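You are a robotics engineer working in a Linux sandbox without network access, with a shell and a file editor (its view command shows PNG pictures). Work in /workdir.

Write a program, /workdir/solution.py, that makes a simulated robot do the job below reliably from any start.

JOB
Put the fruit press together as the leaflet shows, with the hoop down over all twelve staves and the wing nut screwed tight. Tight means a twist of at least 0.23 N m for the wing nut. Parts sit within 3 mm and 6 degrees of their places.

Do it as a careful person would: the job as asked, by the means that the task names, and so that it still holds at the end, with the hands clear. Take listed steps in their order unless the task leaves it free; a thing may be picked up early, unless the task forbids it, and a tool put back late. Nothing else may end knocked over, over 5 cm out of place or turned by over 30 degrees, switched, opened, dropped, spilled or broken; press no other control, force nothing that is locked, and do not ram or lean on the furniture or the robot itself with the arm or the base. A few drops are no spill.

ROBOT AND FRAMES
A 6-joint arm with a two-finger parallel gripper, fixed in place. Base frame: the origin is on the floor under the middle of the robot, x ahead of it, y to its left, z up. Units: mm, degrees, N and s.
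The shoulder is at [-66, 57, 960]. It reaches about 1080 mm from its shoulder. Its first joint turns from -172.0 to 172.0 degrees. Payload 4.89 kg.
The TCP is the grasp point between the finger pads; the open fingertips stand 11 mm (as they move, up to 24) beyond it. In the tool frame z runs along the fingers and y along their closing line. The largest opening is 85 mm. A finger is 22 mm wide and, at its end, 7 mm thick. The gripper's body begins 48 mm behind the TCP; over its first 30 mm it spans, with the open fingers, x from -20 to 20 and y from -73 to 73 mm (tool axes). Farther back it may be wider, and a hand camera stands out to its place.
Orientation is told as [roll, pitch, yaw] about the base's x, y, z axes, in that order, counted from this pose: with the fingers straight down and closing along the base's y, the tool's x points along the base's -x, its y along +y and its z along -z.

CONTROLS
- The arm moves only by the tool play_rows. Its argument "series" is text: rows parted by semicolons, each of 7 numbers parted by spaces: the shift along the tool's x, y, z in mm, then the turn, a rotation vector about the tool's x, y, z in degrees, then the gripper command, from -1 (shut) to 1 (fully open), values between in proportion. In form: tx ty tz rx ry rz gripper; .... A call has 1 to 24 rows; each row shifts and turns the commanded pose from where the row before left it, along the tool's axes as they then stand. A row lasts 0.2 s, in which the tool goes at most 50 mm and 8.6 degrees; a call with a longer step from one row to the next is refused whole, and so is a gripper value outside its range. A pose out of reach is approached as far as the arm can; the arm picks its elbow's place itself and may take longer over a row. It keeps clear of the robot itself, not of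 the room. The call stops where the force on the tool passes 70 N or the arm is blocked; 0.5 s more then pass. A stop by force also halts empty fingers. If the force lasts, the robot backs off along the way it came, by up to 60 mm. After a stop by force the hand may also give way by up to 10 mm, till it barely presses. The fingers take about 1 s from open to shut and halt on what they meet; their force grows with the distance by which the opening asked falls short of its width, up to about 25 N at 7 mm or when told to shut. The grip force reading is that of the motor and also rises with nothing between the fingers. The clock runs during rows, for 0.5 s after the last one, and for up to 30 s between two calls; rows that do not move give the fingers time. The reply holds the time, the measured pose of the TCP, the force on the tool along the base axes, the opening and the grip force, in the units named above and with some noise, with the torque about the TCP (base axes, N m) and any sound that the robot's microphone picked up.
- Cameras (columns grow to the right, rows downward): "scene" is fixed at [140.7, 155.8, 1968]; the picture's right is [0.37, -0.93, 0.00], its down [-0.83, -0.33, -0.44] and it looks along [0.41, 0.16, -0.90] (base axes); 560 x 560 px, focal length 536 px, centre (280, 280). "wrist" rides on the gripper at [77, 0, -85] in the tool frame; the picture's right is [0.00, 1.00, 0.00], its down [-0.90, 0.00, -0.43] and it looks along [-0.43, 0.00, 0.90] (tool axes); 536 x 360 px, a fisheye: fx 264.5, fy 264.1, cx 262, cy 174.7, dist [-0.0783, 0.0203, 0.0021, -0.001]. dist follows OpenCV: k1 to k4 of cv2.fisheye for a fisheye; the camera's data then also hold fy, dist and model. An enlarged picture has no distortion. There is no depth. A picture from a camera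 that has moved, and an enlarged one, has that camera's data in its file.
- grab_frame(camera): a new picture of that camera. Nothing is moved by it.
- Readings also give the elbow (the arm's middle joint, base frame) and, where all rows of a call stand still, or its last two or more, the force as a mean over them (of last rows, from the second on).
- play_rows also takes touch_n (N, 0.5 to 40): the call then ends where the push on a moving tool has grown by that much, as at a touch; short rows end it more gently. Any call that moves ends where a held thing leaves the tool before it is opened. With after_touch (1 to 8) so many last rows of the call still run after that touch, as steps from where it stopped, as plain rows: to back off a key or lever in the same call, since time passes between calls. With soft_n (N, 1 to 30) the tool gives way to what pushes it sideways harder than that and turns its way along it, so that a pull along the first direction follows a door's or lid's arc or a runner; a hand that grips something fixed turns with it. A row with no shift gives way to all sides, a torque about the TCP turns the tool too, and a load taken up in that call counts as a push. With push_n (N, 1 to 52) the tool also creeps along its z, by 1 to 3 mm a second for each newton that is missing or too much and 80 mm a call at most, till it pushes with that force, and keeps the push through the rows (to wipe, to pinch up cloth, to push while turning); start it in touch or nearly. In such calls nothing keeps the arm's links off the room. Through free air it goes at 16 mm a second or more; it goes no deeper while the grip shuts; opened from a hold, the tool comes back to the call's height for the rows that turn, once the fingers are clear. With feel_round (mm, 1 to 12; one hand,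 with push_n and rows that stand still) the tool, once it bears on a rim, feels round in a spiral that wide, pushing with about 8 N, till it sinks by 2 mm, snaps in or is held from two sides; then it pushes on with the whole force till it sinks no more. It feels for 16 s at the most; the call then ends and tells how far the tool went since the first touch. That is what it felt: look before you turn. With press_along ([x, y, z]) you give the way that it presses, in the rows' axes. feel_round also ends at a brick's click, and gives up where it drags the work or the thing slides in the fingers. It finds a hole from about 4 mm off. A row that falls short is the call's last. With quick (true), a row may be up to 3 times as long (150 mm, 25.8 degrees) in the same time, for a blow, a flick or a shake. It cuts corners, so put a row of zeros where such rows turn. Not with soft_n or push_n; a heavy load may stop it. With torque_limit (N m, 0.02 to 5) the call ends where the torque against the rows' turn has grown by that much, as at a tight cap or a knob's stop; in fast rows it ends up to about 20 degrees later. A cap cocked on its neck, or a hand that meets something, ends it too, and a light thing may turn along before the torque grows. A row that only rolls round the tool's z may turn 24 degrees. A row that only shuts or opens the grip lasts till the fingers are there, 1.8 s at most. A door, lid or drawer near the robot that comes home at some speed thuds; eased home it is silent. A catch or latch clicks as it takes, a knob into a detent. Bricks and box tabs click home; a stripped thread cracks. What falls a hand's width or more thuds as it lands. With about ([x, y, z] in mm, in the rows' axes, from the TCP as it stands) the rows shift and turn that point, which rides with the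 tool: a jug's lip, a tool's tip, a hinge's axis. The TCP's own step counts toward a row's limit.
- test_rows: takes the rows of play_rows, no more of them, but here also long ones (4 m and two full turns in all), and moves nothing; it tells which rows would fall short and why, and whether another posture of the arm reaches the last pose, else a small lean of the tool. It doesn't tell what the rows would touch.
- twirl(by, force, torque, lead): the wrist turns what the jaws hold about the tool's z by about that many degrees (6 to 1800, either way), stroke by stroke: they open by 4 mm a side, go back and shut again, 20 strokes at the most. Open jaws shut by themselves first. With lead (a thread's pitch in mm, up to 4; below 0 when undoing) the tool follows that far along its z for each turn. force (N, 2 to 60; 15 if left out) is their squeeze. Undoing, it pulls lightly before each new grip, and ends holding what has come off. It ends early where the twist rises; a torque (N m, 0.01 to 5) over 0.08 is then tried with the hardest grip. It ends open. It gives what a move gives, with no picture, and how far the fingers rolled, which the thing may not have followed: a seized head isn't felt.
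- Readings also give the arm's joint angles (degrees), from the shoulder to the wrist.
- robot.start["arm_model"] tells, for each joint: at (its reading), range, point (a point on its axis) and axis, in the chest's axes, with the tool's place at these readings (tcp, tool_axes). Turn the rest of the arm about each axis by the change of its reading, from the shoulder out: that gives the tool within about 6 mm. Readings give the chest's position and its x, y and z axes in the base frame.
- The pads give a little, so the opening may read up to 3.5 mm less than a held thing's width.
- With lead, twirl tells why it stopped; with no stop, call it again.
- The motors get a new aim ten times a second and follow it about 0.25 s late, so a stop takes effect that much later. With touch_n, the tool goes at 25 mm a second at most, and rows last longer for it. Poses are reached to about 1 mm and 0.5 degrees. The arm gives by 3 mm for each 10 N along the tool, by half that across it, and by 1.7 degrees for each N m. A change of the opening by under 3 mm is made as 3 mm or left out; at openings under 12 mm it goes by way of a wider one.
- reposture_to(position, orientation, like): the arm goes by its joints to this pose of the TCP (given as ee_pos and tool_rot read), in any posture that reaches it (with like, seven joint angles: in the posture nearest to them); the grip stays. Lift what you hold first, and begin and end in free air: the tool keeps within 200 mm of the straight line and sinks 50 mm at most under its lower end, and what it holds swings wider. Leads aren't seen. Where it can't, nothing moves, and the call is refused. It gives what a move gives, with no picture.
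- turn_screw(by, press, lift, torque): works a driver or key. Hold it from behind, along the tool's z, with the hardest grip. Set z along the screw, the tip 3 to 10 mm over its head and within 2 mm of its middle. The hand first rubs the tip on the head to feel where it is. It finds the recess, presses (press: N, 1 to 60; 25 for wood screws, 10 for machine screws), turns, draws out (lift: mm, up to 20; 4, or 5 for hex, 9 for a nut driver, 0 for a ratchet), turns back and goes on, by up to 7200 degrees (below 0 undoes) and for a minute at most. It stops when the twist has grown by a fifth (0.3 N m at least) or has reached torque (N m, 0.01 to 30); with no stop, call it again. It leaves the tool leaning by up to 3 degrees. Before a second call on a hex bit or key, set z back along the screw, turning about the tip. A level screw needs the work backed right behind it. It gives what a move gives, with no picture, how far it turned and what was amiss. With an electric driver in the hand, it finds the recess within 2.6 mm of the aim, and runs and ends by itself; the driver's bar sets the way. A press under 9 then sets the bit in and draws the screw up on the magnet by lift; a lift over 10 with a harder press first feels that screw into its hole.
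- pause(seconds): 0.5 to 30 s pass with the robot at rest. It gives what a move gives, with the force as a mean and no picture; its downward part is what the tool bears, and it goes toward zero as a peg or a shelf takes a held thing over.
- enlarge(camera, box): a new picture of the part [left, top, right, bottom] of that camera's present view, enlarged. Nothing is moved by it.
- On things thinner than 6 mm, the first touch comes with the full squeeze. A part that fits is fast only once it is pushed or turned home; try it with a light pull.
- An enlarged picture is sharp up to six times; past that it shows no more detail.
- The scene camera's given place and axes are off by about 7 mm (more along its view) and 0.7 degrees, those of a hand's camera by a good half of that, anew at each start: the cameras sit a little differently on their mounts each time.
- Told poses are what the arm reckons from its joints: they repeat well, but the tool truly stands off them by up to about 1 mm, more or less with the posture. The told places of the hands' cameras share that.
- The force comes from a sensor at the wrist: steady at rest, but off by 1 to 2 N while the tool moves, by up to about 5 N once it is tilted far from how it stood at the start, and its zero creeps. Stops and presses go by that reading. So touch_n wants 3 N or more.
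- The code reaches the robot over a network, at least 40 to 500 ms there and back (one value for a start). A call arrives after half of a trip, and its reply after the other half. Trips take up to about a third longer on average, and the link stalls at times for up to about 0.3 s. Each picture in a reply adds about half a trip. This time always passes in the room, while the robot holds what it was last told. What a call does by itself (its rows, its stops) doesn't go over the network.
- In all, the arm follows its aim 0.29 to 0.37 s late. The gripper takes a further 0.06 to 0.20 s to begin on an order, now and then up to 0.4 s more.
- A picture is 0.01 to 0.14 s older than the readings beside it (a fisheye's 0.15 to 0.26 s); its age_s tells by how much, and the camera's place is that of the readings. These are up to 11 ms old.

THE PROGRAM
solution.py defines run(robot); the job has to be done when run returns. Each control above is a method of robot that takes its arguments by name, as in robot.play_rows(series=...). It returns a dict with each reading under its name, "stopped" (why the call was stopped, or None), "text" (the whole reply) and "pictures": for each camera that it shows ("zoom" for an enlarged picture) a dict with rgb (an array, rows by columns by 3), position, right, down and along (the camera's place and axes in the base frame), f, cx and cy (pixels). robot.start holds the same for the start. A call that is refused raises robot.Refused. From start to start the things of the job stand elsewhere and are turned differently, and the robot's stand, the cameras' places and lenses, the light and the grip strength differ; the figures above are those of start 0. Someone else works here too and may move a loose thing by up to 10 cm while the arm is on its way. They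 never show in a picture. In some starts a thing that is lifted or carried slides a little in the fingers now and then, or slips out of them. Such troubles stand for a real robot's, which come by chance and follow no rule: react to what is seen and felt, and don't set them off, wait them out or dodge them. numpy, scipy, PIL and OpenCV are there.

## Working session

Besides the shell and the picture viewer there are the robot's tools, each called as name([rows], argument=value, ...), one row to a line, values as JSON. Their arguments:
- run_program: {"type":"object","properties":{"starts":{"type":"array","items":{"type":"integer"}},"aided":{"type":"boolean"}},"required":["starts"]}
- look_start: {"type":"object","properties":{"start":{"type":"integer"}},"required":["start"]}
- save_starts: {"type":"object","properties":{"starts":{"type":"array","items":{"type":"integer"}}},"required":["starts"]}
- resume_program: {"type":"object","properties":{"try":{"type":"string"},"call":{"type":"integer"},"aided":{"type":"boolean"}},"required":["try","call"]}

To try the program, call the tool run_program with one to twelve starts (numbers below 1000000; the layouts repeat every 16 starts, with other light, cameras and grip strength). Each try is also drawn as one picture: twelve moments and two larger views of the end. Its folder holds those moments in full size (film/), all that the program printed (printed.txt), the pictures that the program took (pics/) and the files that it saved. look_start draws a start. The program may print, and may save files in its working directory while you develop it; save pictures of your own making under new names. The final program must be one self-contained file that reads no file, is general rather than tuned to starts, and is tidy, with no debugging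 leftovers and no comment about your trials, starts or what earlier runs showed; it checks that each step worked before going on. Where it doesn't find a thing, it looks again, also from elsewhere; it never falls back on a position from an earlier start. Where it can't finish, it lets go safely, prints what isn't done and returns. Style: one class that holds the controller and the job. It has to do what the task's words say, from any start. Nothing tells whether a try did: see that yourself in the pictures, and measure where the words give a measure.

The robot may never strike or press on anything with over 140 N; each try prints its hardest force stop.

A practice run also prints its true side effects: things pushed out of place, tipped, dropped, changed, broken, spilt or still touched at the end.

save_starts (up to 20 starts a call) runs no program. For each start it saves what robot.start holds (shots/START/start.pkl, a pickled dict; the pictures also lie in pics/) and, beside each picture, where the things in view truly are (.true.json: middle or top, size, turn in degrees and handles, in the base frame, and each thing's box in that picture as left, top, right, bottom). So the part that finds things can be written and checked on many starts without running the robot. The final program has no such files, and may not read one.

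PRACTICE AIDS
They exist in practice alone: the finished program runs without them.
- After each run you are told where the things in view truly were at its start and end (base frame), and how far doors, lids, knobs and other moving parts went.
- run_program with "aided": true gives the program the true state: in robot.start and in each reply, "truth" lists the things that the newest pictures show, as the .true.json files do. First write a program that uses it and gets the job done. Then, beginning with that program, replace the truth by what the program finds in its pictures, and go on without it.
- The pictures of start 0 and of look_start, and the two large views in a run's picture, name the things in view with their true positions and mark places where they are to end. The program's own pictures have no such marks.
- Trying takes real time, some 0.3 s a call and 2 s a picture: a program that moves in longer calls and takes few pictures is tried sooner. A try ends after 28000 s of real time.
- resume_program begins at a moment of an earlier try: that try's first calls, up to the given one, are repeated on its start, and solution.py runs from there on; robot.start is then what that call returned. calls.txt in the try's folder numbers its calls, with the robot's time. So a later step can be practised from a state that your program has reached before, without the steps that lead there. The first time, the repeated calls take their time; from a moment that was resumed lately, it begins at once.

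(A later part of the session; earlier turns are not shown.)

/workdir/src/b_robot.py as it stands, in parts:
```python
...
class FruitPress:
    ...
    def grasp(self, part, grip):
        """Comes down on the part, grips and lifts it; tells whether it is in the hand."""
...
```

```bash
cd /workdir && cat > work/rec.sh <<'EOF'
#!/bin/bash
# condensed recovery log
grep -E "DROP|admit s|admit  \| of \[0.[4-9]|TRUTH|forget|STUCK|ALL DONE|Trace|left the|set_down\(\) =|grasp.*False|grasp.*l[1-9][0-9]|rate .*l[1-9][0-9]|rate .*NONE|= False near|drag|shove|END" runs/$1/printed.txt | sed -E "s/\('stave', \[[0-9., -]*99[345].0\], 180\),? ?//g; s/\('stave', \[[0-9., -]*96[123].0\], 180\),? ?//g; s/^ +//; s/,\[ns.*//" | cut -c1-${2:-190} | awk '{k=$0; sub(/^#[0-9]+ /,"",k); if(k!=p) print; p=k}'
EOF
chmod +x work/rec.sh; for s in 201 202; do echo == $s; work/rec.sh 024_start$s; done
```

```text
== 201
#42 rate strainer<464.6,94.0,908.1 y-0.0 l0.0>s0.63 n16 cost 6 w24 o44 <457.2,86.5,939.1 y45.0 l40.0> room 19.6 0.2s
#63 rate ram<425.6,-62.4,908.1 y-0.0 l0.0>s0.61 n37 cost 3 w42 o62 <419.4,-62.4,998.0 y-0.0 l30.0> room 104.2 0.3s
#84 rate stave<459.8,549.9,898.3 y92.1 l0.0>s0.63 n2 cost 32 w10 o28 <460.0,544.6,1005.1 y92.1 l25.0> room 9.3 0.0s
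#93 DROP stave 1 4 18 <484.3,494.9,1241.5 y76.3 l22.8> thud
admit stave<450.3,511.2,912.8 y102.9 l89.4>s0.63 | of [0.63, 0.53, 0.47, 0.46, 0.39, 0.39]
TRUTH [('stave', [437.0, 460.0, 915.0], 90)]
#115 rate stave<450.3,511.2,912.8 y102.9 l89.4>s0.63 n40 cost 4 w26 o40 <433.9,446.6,935.5 y75.3 l14.5> room 33.7 1.2s
#122 grasp(stave<450.3,511.2,912.9 y106.9 l89.5>s0.63,ns) = True w26.0
#129 set_down() = stave<425.3,-62.6,910.8 y60.1 l0.0>s1.00
#132 rate stave<428.0,-61.6,908.3 y60.5 l0.0>s1.00 n2 cost 7 w10 o28 <425.3,-66.3,1015.1 y60.5 l25.0> room 116.2 0.0s
#153 rate stave<519.8,550.3,898.3 y92.0 l0.0>s0.60 n2 cost 30 w10 o28 <520.0,545.0,1005.1 y92.0 l25.0> room 9.8 0.0s
#163 DROP stave 2 13 15 <583.4,242.8,1246.4 y30.1 l25.3> thud
admit stave<656.5,135.0,931.6 y-156.7 l73.3>s0.58 | of [0.58, 0.45, 0.37, 0.33, 0.33, 0.31]
TRUTH [('stave', [627.0, 176.0, 948.0], 107)]
#185 rate stave<656.5,135.0,931.6 y-156.7 l73.3>s0.58 n40 cost 45 w26 o40 <622.1,181.3,971.8 y-55.7 l3.7> room 4.5 0.5s
#193 grasp(stave<656.6,135.1,931.6 y-156.9 l73.3>s0.58,ns) = True w26.0
#199 set_down() = stave<424.0,-62.1,909.6 y-120.2 l0.0>s1.00
#202 rate stave<424.2,-63.5,908.2 y-119.8 l0.0>s1.00 n2 cost 7 w10 o28 <421.6,-68.2,1015.1 y60.2 l25.0> room 119.7 0.0s
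#223 rate stave<458.6,605.5,908.3 y90.5 l0.0>s0.54 n2 cost 18 w10 o28 <458.7,600.2,1015.1 y90.5 l25.0> room 13.7 0.0s
#244 rate stave<580.5,551.3,898.3 y92.4 l0.0>s0.57 n2 cost 35 w10 o28 <580.7,545.9,1005.2 y92.4 l25.0> room 8.5 0.0s
#271 rate stave<520.2,607.9,898.3 y91.9 l0.0>s0.53 n1 cost 34 w10 o28 <520.3,602.6,1005.2 y91.9 l25.0> room 8.7 0.0s
#281 DROP stave 5 13 27 <577.1,465.5,1241.0 y9.9 l8.3> thud
admit stave<668.9,519.2,913.3 y23.3 l89.7>s0.68 | of [0.68, 0.43, 0.43, 0.41, 0.4, 0.37]
TRUTH [('stave', [618.0, 507.0, 915.0], 90), ]
#303 rate stave<668.9,519.2,913.3 y23.3 l89.7>s0.68 n16 cost 45 w26 o40 <575.3,495.8,936.1 y13.6 l29.7> room 4.5 0.4s
#311 grasp(stave<668.9,519.3,913.3 y13.5 l90.0>s0.68,ns) = True w26.0
#318 set_down() = stave<422.3,-60.7,909.9 y89.4 l0.0>s1.00
#321 rate stave<423.9,-61.7,908.3 y91.7 l0.0>s1.00 n2 cost 7 w10 o28 <423.7,-56.4,1015.1 y-88.3 l25.0> room 114.5 0.0s
#342 rate stave<460.1,665.3,898.3 y92.3 l0.0>s0.51 n1 cost 35 w10 o28 <460.3,660.0,1005.2 y92.3 l25.0> room 8.3 0.0s
#352 DROP stave 6 9 26 <517.9,558.6,1243.1 y48.4 l16.8> thud
admit stave<516.3,529.6,897.5 y-89.2 l89.2>s0.42 | of [0.61, 0.42, 0.39, 0.37, 0.36, 0.33]
TRUTH [('stave', [542.0, 390.0, 905.0], 90), ]
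#374 rate stave<516.3,529.6,897.5 y-89.2 l89.2>s0.42 n30 cost 1074 w10 o24 <502.6,567.0,925.7 y90.8 l29.4> room -4.7 0.7s
remeasure stave <516.3,529.6,897.5 y-89.2 l89.2> -> <516.7,530.5,897.1 y-89.2 l87.8> = False near 0.26 view89
forget stave<516.7,530.5,897.1 y-89.2 l87.8>s0.42
admit  | of [0.44, 0.39, 0.37, 0.36, 0.34, 0.33]
TRUTH [('stave', [542.0, 390.0, 905.0], 90), ]
#393 rate stave<578.5,606.2,908.2 y91.4 l0.0>s0.58 n1 cost 19 w10 o28 <578.6,600.9,1015.1 y91.4 l25.0> room 13.8 0.0s
#415 rate stave<638.7,549.6,908.2 y90.9 l0.0>s0.60 n1 cost 6 w10 o28 <638.8,544.3,1015.1 y90.9 l25.0> room 31.0 0.0s
#424 DROP stave 7 6 18 <616.9,489.7,1246.1 y61.4 l19.1> thud
admit stave<600.2,509.8,912.8 y-119.1 l89.9>s0.69 | of [0.69, 0.42, 0.41, 0.39, 0.38, 0.35]
TRUTH [('stave', [540.0, 390.0, 905.0], 90), ('stave', [569.0, 467.0, 915.0], 90)]
#446 rate stave<600.2,509.8,912.8 y-119.1 l89.9>s0.69 n24 cost 59 w26 o40 <592.9,498.9,934.8 y-125.9 l15.2> room 2.1 0.5s
#454 grasp(stave<600.4,509.7,912.5 y-82.7 l89.7>s0.69,ns) = True w26.0
#461 set_down() = stave<424.7,-61.7,911.1 y89.9 l0.0>s1.00
#464 rate stave<427.6,-61.5,908.3 y90.3 l0.0>s1.00 n2 cost 8 w10 o28 <427.6,-56.2,1015.2 y-89.7 l25.0> room 111.8 0.0s
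#485 rate stave<520.4,665.8,898.3 y92.4 l0.0>s0.57 n1 cost 36 w10 o28 <520.7,660.4,1005.2 y92.4 l25.0> room 7.8 0.0s
#512 rate stave<638.1,606.6,908.2 y90.6 l0.0>s0.52 n1 cost 6 w10 o28 <638.2,601.3,1015.1 y90.6 l25.0> room 31.1 0.0s
#533 rate stave<577.6,663.1,908.2 y90.5 l0.0>s0.59 n1 cost 17 w10 o28 <577.7,657.7,1015.0 y90.5 l25.0> room 14.4 0.0s
#542 DROP stave 10 0 18 <575.3,658.9,1169.6 y91.6 l24.9> None
admit stave<578.0,665.1,907.1 y-87.9 l0.1>s0.65 | of [0.65, 0.39, 0.38, 0.36, 0.35, 0.34]
TRUTH [('stave', [540.0, 390.0, 905.0], 90), ]
#564 rate stave<578.0,665.1,907.1 y-87.9 l0.1>s0.65 n1 cost 21 w10 o28 <577.9,659.8,1013.9 y92.1 l25.0> room 13.0 0.0s
#585 rate stave<637.2,663.8,908.2 y90.9 l0.0>s0.48 n1 cost 6 w10 o28 <637.3,658.5,1015.1 y90.9 l25.0> room 52.2 0.0s
#595 DROP stave 11 18 27 <541.5,359.3,1248.8 y-25.1 l14.7> thud
admit stave<338.7,455.8,911.3 y-20.7 l89.8>s0.70 stave<610.8,269.8,946.5 y60.5 l1.8>s0.42 | of [0.7, 0.42, 0.39, 0.37, 0.36, 0.31]
TRUTH [('stave', [540.0, 390.0, 905.0], 90), ('stave', [387.0, 437.0, 913.0], 90), ]
#617 rate stave<338.7,455.8,911.3 y-20.7 l89.8>s0.70 n40 cost 5 w10 o24 <350.7,450.9,941.8 y-20.7 l15.2> room 29.6 0.6s
#625 grasp(stave<338.7,455.8,911.2 y-20.6 l89.8>s0.70,ns) = True w10.0
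#632 set_down() = stave<425.0,-62.3,909.2 y-179.9 l0.0>s1.00
#635 rate stave<428.5,-61.4,898.2 y178.7 l0.0>s1.00 n2 cost 3 w10 o28 <423.1,-61.3,1005.1 y-1.3 l25.0> room 117.1 0.0s
#653 rate stave<610.8,269.8,946.5 y60.5 l1.8>s0.42 n2 cost 40 w10 o28 <609.3,262.0,1053.2 y60.5 l26.2> room 6.2 0.0s
remeasure stave <610.8,269.8,946.5 y60.5 l1.8> -> <610.5,270.8,945.1 y60.4 l2.0> = False near 0.22 view154
forget stave<610.5,270.8,945.1 y60.4 l2.0>s0.42
TRUTH [('stave', [540.0, 390.0, 905.0], 90), ]
admit stave<397.5,458.1,898.0 y5.3 l89.3>s0.43 | of [0.43, 0.35, 0.35, 0.34, 0.33, 0.33]
TRUTH [('stave', [540.0, 390.0, 905.0], 90), ]
#681 rate stave<397.5,458.1,898.0 y5.3 l89.3>s0.43 n40 cost 1071 w26 o40 <410.4,461.4,920.0 y0.5 l17.7> room -4.5 0.9s
remeasure stave <397.5,458.1,898.0 y5.3 l89.3> -> <397.5,458.2,898.2 y6.2 l89.2> = False near 0.27 view163
forget stave<397.5,458.2,898.2 y6.2 l89.2>s0.43
admit  | of [0.41, 0.41, 0.4, 0.4, 0.39, 0.37]
TRUTH [('stave', [540.0, 390.0, 905.0], 90), ]
admit  | of [0.41, 0.38, 0.36, 0.35, 0.31, 0.31]
TRUTH [('stave', [540.0, 390.0, 905.0], 90), ]
admit stave<743.0,406.4,969.8 y90.3 l89.9>s0.52 | of [0.52, 0.45, 0.4, 0.38, 0.33, 0.33]
TRUTH [('stave', [540.0, 390.0, 905.0], 90), ]
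#723 rate stave<743.0,406.4,969.8 y90.3 l89.9>s0.52 NONE
STUCK the stave 12 could not be taken up
END real 1622.7861261367798 sim 1673.5 calls 724 pics 176 min j1 -49.5
== 202
#43 rate strainer<365.7,44.2,908.4 y-0.0 l0.0>s0.57 n10 cost 25 w24 o44 <360.4,53.3,939.5 y-60.0 l40.0> room 12.3 0.1s
#64 rate ram<366.0,-92.1,908.6 y-0.0 l0.0>s0.65 n19 cost 5 w42 o62 <361.6,-87.7,998.5 y-45.0 l30.0> room 65.0 0.3s
#85 rate stave<325.9,-203.7,898.4 y-0.2 l0.0>s0.43 n1 cost 39 w10 o28 <331.3,-203.7,1005.3 y179.8 l25.0> room 8.9 0.0s
remeasure stave <325.9,-203.7,898.4 y-0.2 l0.0> -> <325.7,-209.9,908.4 y-0.2 l0.0> = False near 0.21 view24
forget stave<325.7,-209.9,908.4 y-0.2 l0.0>s0.43
forget stave<349.9,-203.4,898.3 y-0.7 l0.0>s0.49
TRUTH []
#105 rate stave<364.2,500.2,898.4 y91.5 l0.0>s0.58 n2 cost 31 w10 o28 <364.3,494.9,1005.3 y91.5 l25.0> room 9.5 0.0s
#114 DROP stave 1 0 15 <362.7,493.6,1167.5 y90.8 l24.9> None
forget stave<483.8,499.0,908.2 y90.3 l0.0>s0.65 stave<483.5,612.7,908.0 y89.3 l0.0>s0.63 stave<423.7,499.0,908.0 y89.9 l0.0>s0.63 stave<423.5,612.7,908.0 y89.7 l0.0>s0.61 stave<423.6,556.0,9
admit stave<408.8,454.9,931.2 y-36.7 l89.7>s0.66 stave<422.2,613.0,907.4 y-90.3 l0.1>s0.55 stave<482.3,499.1,907.2 y-90.5 l0.1>s0.53 stave<542.5,499.3,907.7 y-89.8 l0.3>s0.50 stave<362.0,556
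TRUTH [('stave', [371.0, 489.0, 933.0], 90)]
#136 rate stave<408.8,454.9,931.2 y-36.7 l89.7>s0.66 n40 cost 40 w26 o40 <398.3,462.7,953.3 y138.0 l15.6> room 7.3 0.7s
#142 grasp(stave<408.8,454.8,931.3 y-39.1 l89.8>s0.66,ns) = False w39.9
#142 rate stave<408.8,454.8,931.3 y-39.1 l89.8>s0.66 n40 cost 88 w26 o40 <404.0,457.2,952.0 y-42.1 l45.4> room 8.4 0.8s
#150 grasp(stave<408.8,455.0,931.2 y-40.4 l89.9>s0.66,ns) = True w26.4
#156 set_down() = stave<363.8,44.4,908.2 y29.7 l0.0>s1.00
#159 rate stave<361.2,46.5,908.4 y26.6 l0.0>s1.00 n2 cost 4 w10 o28 <356.4,44.1,1015.3 y26.6 l25.0> room 75.0 0.0s
#183 rate stave<362.0,556.0,907.3 y-90.1 l0.2>s0.49 n2 cost 20 w10 o28 <362.3,550.7,1014.1 y89.9 l25.0> room 13.1 0.0s
#202 rate stave<482.3,499.1,907.2 y-90.5 l0.1>s0.53 n2 cost 22 w10 o28 <482.4,493.8,1014.1 y89.5 l24.9> room 12.7 0.0s
#211 DROP stave 3 0 24 <482.0,492.8,1169.6 y89.2 l24.8> None
forget washer<409.8,429.3,908.5 y-0.0 l0.0>s0.72 nut<533.8,429.0,908.5 y-0.1 l0.0>s0.60 stave<543.5,612.9,908.1 y89.8 l0.0>s0.46
admit stave<482.1,509.9,919.0 y89.5 l65.2>s0.51 stave<533.9,629.1,909.5 y90.1 l88.2>s0.48 stave<541.2,612.6,906.6 y-89.8 l0.5>s0.45 | of [0.51, 0.48, 0.45, 0.41, 0.34, 0.34]
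TRUTH [('stave', [482.0, 695.0, 919.0], 96), ('stave', [482.0, 622.0, 941.0], 68), ('stave', [483.0, 557.0, 943.0], 66)]
#233 rate stave<482.1,509.9,919.0 y89.5 l65.2>s0.51 n28 cost 43 w10 o24 <480.6,584.8,987.5 y89.5 l5.5> room 5.0 0.8s
#240 grasp(stave<482.0,510.0,918.8 y89.8 l65.3>s0.51,ns) = True w9.9
#247 set_down() = stave<363.7,-92.5,913.7 y-90.0 l0.0>s1.00
#251 rate stave<362.4,-86.5,908.5 y-88.8 l0.0>s1.00 n1 cost 7 w10 o28 <362.3,-81.1,1015.3 y-88.8 l25.0> room 83.2 0.0s
#275 rate stave<422.1,555.9,907.2 y-90.4 l0.1>s0.48 n2 cost 5 w10 o28 <422.3,550.7,1014.0 y89.6 l25.0> room 31.0 0.0s
remeasure stave <422.1,555.9,907.2 y-90.4 l0.1> -> <422.3,556.0,907.4 y-90.4 l0.0> = False near 0.24 view67
forget stave<422.3,556.0,907.4 y-90.4 l0.0>s0.48
forget block<441.6,671.3,905.2 y-0.1 l13.8>s0.35 stave<422.2,613.0,907.4 y-90.3 l0.1>s0.55
admit stave<481.3,573.8,920.1 y90.3 l67.9>s0.44 | of [0.44, 0.38, 0.34, 0.34, 0.33, 0.33]
TRUTH [('stave', [482.0, 695.0, 919.0], 96), ('stave', [482.0, 622.0, 941.0], 68)]
#290 rate stave<361.5,612.8,907.7 y-89.2 l0.6>s0.44 n2 cost 5 w10 o28 <362.7,607.4,1014.5 y90.8 l25.0> room 61.6 0.0s
#314 rate stave<542.5,499.3,907.7 y-89.8 l0.3>s0.50 n2 cost 6 w10 o28 <542.0,493.5,1014.6 y90.2 l25.2> room 24.5 0.0s
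#332 rate stave<481.3,573.8,920.1 y90.3 l67.9>s0.44 n20 cost 4 w10 o24 <480.6,651.9,985.0 y90.3 l7.9> room 18.8 0.5s
#339 grasp(stave<481.1,573.5,920.4 y90.1 l68.2>s0.44,ns) = True w10.6
#346 set_down() = stave<368.1,-92.3,910.2 y-89.8 l0.0>s1.00
#350 rate stave<366.2,-90.4,908.4 y-90.1 l0.0>s1.00 n1 cost 7 w10 o28 <366.2,-85.1,1015.3 y-90.1 l25.0> room 80.6 0.0s
#360 DROP stave 6 11 26 <394.7,72.5,1243.4 y-23.6 l14.1> thud
admit stave<387.4,136.7,912.8 y-9.3 l89.6>s0.52 | of [0.52, 0.42, 0.42, 0.39, 0.39, 0.38]
TRUTH [('stave', [482.0, 695.0, 919.0], 96), ('stave', [336.0, 142.0, 913.0], 90)]
#382 rate stave<387.4,136.7,912.8 y-9.3 l89.6>s0.52 n6 cost 1076 w10 o24 <382.1,133.7,941.7 y-9.3 l45.9> room -5.3 0.2s
#388 grasp(stave<387.4,136.7,912.7 y-9.3 l89.5>s0.52,ns) = False w24.1
#388 rate stave<387.4,136.7,912.7 y-9.3 l89.5>s0.52 n6 cost 1129 w10 o24 <378.9,134.2,943.2 y-9.3 l31.2> room -6.8 0.2s
#394 grasp(stave<387.4,136.7,912.6 y-9.2 l89.5>s0.52,ns) = False w24.1
#394 rate stave<387.4,136.7,912.6 y-9.2 l89.5>s0.52 n6 cost 1226 w10 o24 <357.6,137.9,941.8 y-9.2 l45.9> room -5.2 0.2s
#400 grasp(stave<387.5,136.5,912.6 y-9.2 l89.5>s0.52,ns) = False w24.1
#400 rate stave<541.2,612.6,906.6 y-89.8 l0.5>s0.45 n1 cost 6 w10 o28 <541.5,608.2,1013.5 y90.2 l24.5> room 24.2 0.0s
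#419 rate stave<533.9,629.1,909.5 y90.1 l88.2>s0.48 n26 cost 1068 w10 o24 <518.2,563.3,938.3 y90.1 l31.3> room -2.6 0.7s
#425 grasp(stave<532.8,628.7,911.1 y90.2 l89.5>s0.48,ns) = False w24.1
#425 rate stave<532.8,628.7,911.1 y90.2 l89.5>s0.48 n28 cost 1120 w10 o24 <517.9,620.8,938.1 y90.2 l41.2> room -2.9 0.7s
TEXT ['stopped in row 1: the held thing left the tool; the commanded pose is now the measured one']
#433 play_rows stopped=stopped in row 1: the held thing left the tool; the commanded pose is now the measured one {}
forget block<439.9,671.7,905.2 y0.0 l13.5>s0.48
admit stave<480.8,747.6,911.5 y85.7 l83.9>s0.61 stave<415.1,610.4,907.7 y-89.1 l0.3>s0.51 | of [0.61, 0.51, 0.33, 0.3, 0.3, 0.28]
TRUTH [('stave', [478.0, 695.0, 919.0], 96), ('stave', [336.0, 142.0, 913.0], 90)]
#456 rate stave<415.1,610.4,907.7 y-89.1 l0.3>s0.51 n2 cost 5 w10 o28 <414.9,604.6,1014.5 y90.9 l25.2> room 61.8 0.0s
#486 rate stave<480.8,747.6,911.5 y85.7 l83.9>s0.61 n26 cost 54 w10 o24 <475.0,684.5,949.0 y85.7 l9.0> room 1.2 0.5s
#494 grasp(stave<480.8,747.5,911.7 y85.7 l84.0>s0.61,ns) = True w9.9
#501 set_down() = stave<366.1,-91.3,909.4 y-0.1 l0.0>s1.00
#504 rate stave<365.1,-89.7,908.4 y-0.6 l0.0>s1.00 n1 cost 13 w10 o28 <370.5,-89.7,1015.3 y179.4 l25.0> room 93.4 0.0s
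#515 DROP stave 8 19 22 <342.1,216.9,1247.3 y-59.9 l25.0> thud
admit stave<396.0,131.3,931.8 y170.4 l87.7>s0.45 | of [0.45, 0.38, 0.35, 0.35, 0.34, 0.33]
TRUTH [('stave', [158.0, 324.0, 13.0], 90), ('stave', [336.0, 142.0, 913.0], 90)]
#538 rate stave<396.0,131.3,931.8 y170.4 l87.7>s0.45 n10 cost 25 w10 o24 <305.4,138.9,965.2 y-9.6 l18.0> room 10.9 0.3s
#546 grasp(stave<395.9,131.2,931.6 y170.2 l87.7>s0.45,ns) = False w24.1
#546 rate stave<395.9,131.2,931.6 y170.2 l87.7>s0.45 n10 cost 109 w10 o24 <387.8,125.3,961.8 y-9.8 l34.7> room -0.0 0.3s
#552 grasp(stave<395.8,131.2,931.8 y170.2 l87.9>s0.45,ns) = False w24.1
#552 rate stave<395.8,131.2,931.8 y170.2 l87.9>s0.45 n10 cost 161 w10 o24 <390.9,125.1,960.2 y-9.8 l48.6> room -0.2 0.3s
#558 grasp(stave<395.8,131.2,931.4 y170.2 l87.6>s0.45,ns) = False w24.1
#558 rate stave<387.5,136.5,912.6 y-9.2 l89.5>s0.52 n7 cost 224 w10 o17 <321.0,143.6,944.5 y-9.2 l15.9> room -0.4 0.3s
remeasure stave <387.5,136.5,912.6 y-9.2 l89.5> -> <387.6,136.8,911.9 y-9.1 l89.1> = False near 0.32 view129
forget stave<387.6,136.8,911.9 y-9.1 l89.1>s0.52
forget stave<395.8,131.2,931.4 y170.2 l87.6>s0.45
admit stave<387.0,135.4,912.8 y170.7 l90.0>s0.51 | of [0.51, 0.35, 0.34, 0.34, 0.32, 0.32]
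TRUTH [('stave', [158.0, 324.0, 13.0], 90), ('stave', [336.0, 142.0, 913.0], 90)]
#573 rate stave<387.0,135.4,912.8 y170.7 l90.0>s0.51 n8 cost 1061 w10 o24 <320.7,145.0,943.3 y-9.3 l15.2> room -1.2 0.2s
#580 grasp(stave<387.0,135.4,913.0 y170.7 l89.8>s0.51,ns) = False w24.1
#580 rate stave<387.0,135.4,913.0 y170.7 l89.8>s0.51 n12 cost 1126 w10 o24 <378.6,135.7,943.7 y-9.3 l29.8> room -5.8 0.3s
#586 grasp(stave<387.0,135.3,913.1 y170.7 l89.7>s0.51,ns) = False w24.1
#586 rate stave<387.0,135.3,913.1 y170.7 l89.7>s0.51 n12 cost 1180 w10 o24 <357.2,139.3,942.0 y-9.3 l44.7> room -6.7 0.3s
#592 grasp(stave<387.1,135.1,912.9 y170.6 l89.6>s0.51,ns) = False w24.1
#592 rate stave<387.1,135.1,912.9 y170.6 l89.6>s0.51 n12 cost 1230 w10 o24 <359.0,139.2,938.5 y-9.4 l59.7> room -6.2 0.3s
#598 grasp(stave<387.1,135.0,912.9 y170.6 l89.6>s0.51,ns) = False w24.1
#598 rate stave<387.1,135.0,912.9 y170.6 l89.6>s0.51 n12 cost 1314 w10 o24 <320.8,145.6,943.0 y-9.4 l15.4> room -2.1 0.3s
#604 grasp(stave<387.1,135.0,913.1 y170.6 l89.4>s0.51,ns) = False w24.1
#604 rate stave<387.1,135.0,913.1 y170.6 l89.4>s0.51 n12 cost 1377 w10 o24 <378.6,136.2,943.7 y-9.4 l29.4> room -6.3 0.3s
#610 grasp(stave<387.2,134.9,913.0 y170.6 l89.4>s0.51,ns) = False w24.1
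#610 rate stave<387.2,134.9,913.0 y170.6 l89.4>s0.51 n13 cost 466 w10 o17 <296.1,150.0,943.5 y-9.4 l15.6> room 2.2 0.3s
#617 grasp(stave<387.2,134.9,912.6 y170.6 l89.7>s0.51,ns) = True w9.9
#623 set_down() = stave<365.1,-93.1,911.0 y-180.0 l0.0>s1.00
#626 rate stave<364.3,-92.4,908.4 y-179.1 l0.0>s1.00 n1 cost 13 w10 o28 <369.6,-92.3,1015.3 y-179.1 l25.0> room 94.6 0.0s
TRUTH [('stave', [158.0, 324.0, 13.0], 90)]
admit stave<609.0,87.9,899.9 y89.8 l88.5>s0.50 | of [0.5, 0.35, 0.34, 0.33, 0.32, 0.28]
TRUTH [('stave', [158.0, 324.0, 13.0], 90)]
#685 rate stave<609.0,87.9,899.9 y89.8 l88.5>s0.50 n36 cost 1182 w10 o24 <593.4,95.2,926.6 y89.8 l42.9> room -39.6 0.7s
#691 grasp(stave<609.4,87.9,899.3 y89.8 l87.7>s0.50,ns) = False w24.1
#691 rate stave<609.4,87.9,899.3 y89.8 l87.7>s0.50 n36 cost 1231 w10 o24 <592.0,178.4,929.3 y-90.2 l32.6> room -39.1 0.7s
#698 grasp(stave<609.7,88.2,898.9 y89.8 l87.5>s0.50,ns) = False w24.1
#698 rate stave<609.7,88.2,898.9 y89.8 l87.5>s0.50 n36 cost 1285 w10 o24 <593.9,99.7,925.7 y89.8 l34.9> room -40.7 0.8s
remeasure stave <609.7,88.2,898.9 y89.8 l87.5> -> <609.9,87.8,898.4 y89.8 l87.2> = False near 0.30 view160
forget stave<609.9,87.8,898.4 y89.8 l87.2>s0.50
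TRUTH [('stave', [158.0, 324.0, 13.0], 90)]
forget washer<407.9,428.8,908.2 y-0.0 l0.0>s0.69 nut<531.9,429.0,908.2 y0.2 l0.0>s0.60
admit stave<416.2,553.5,907.3 y-89.4 l0.1>s0.55 stave<536.4,556.1,907.2 y-89.3 l0.1>s0.49 | of [0.55, 0.49, 0.35, 0.33, 0.32, 0.32]
TRUTH [('stave', [158.0, 324.0, 13.0], 90)]
#727 rate stave<416.2,553.5,907.3 y-89.4 l0.1>s0.55 n2 cost 6 w10 o28 <416.2,548.0,1014.1 y90.6 l25.1> room 42.5 0.0s
#736 DROP stave 9 0 26 <415.8,547.3,1170.1 y90.6 l25.1> None
admit stave<471.1,480.8,900.2 y-88.7 l89.8>s0.43 | of [0.43, 0.38, 0.33, 0.32, 0.3, 0.29]
TRUTH [('stave', [158.0, 324.0, 13.0], 90)]
#758 rate stave<471.1,480.8,900.2 y-88.7 l89.8>s0.43 n36 cost 1073 w10 o24 <463.1,555.7,928.9 y91.3 l46.1> room -3.6 0.8s
#764 grasp(stave<471.8,481.2,898.3 y-88.6 l88.8>s0.43,ns) = False w23.8
#764 rate stave<471.8,481.2,898.3 y-88.6 l88.8>s0.43 n36 cost 1124 w10 o24 <462.3,577.1,930.4 y91.4 l31.2> room -4.7 0.7s
#770 grasp(stave<472.0,481.1,897.9 y-88.6 l88.4>s0.43,ns) = False w24.1
#770 rate stave<472.0,481.1,897.9 y-88.6 l88.4>s0.43 n36 cost 1177 w10 o24 <462.5,572.0,930.2 y-88.6 l18.3> room -4.6 0.7s
remeasure stave <472.0,481.1,897.9 y-88.6 l88.4> -> <472.0,481.1,897.8 y-88.6 l88.5> = False near 0.00 view179
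forget stave<472.0,481.1,897.8 y-88.6 l88.5>s0.43
admit stave<599.2,409.5,900.3 y0.5 l89.8>s0.43 | of [0.43, 0.4, 0.37, 0.35, 0.33, 0.33]
TRUTH [('stave', [158.0, 324.0, 13.0], 90)]
#786 rate stave<599.2,409.5,900.3 y0.5 l89.8>s0.43 n7 cost 1087 w26 o33 <507.4,414.1,922.7 y1.4 l22.2> room -4.6 0.2s
#793 grasp(stave<599.2,409.6,900.5 y1.3 l90.0>s0.43,ns) = False w32.7
#793 rate stave<599.2,409.6,900.5 y1.3 l90.0>s0.43 NONE
#793 rate stave<536.4,556.1,907.2 y-89.3 l0.1>s0.49 n2 cost 6 w10 o28 <536.2,550.7,1014.1 y90.7 l25.0> room 29.3 0.0s
#812 rate stave<599.2,409.6,900.5 y1.3 l90.0>s0.43 NONE
STUCK the stave 10 could not be taken up
END real 1813.7420094013214 sim 1754.1 calls 813 pics 189 min j1 -47.4
```

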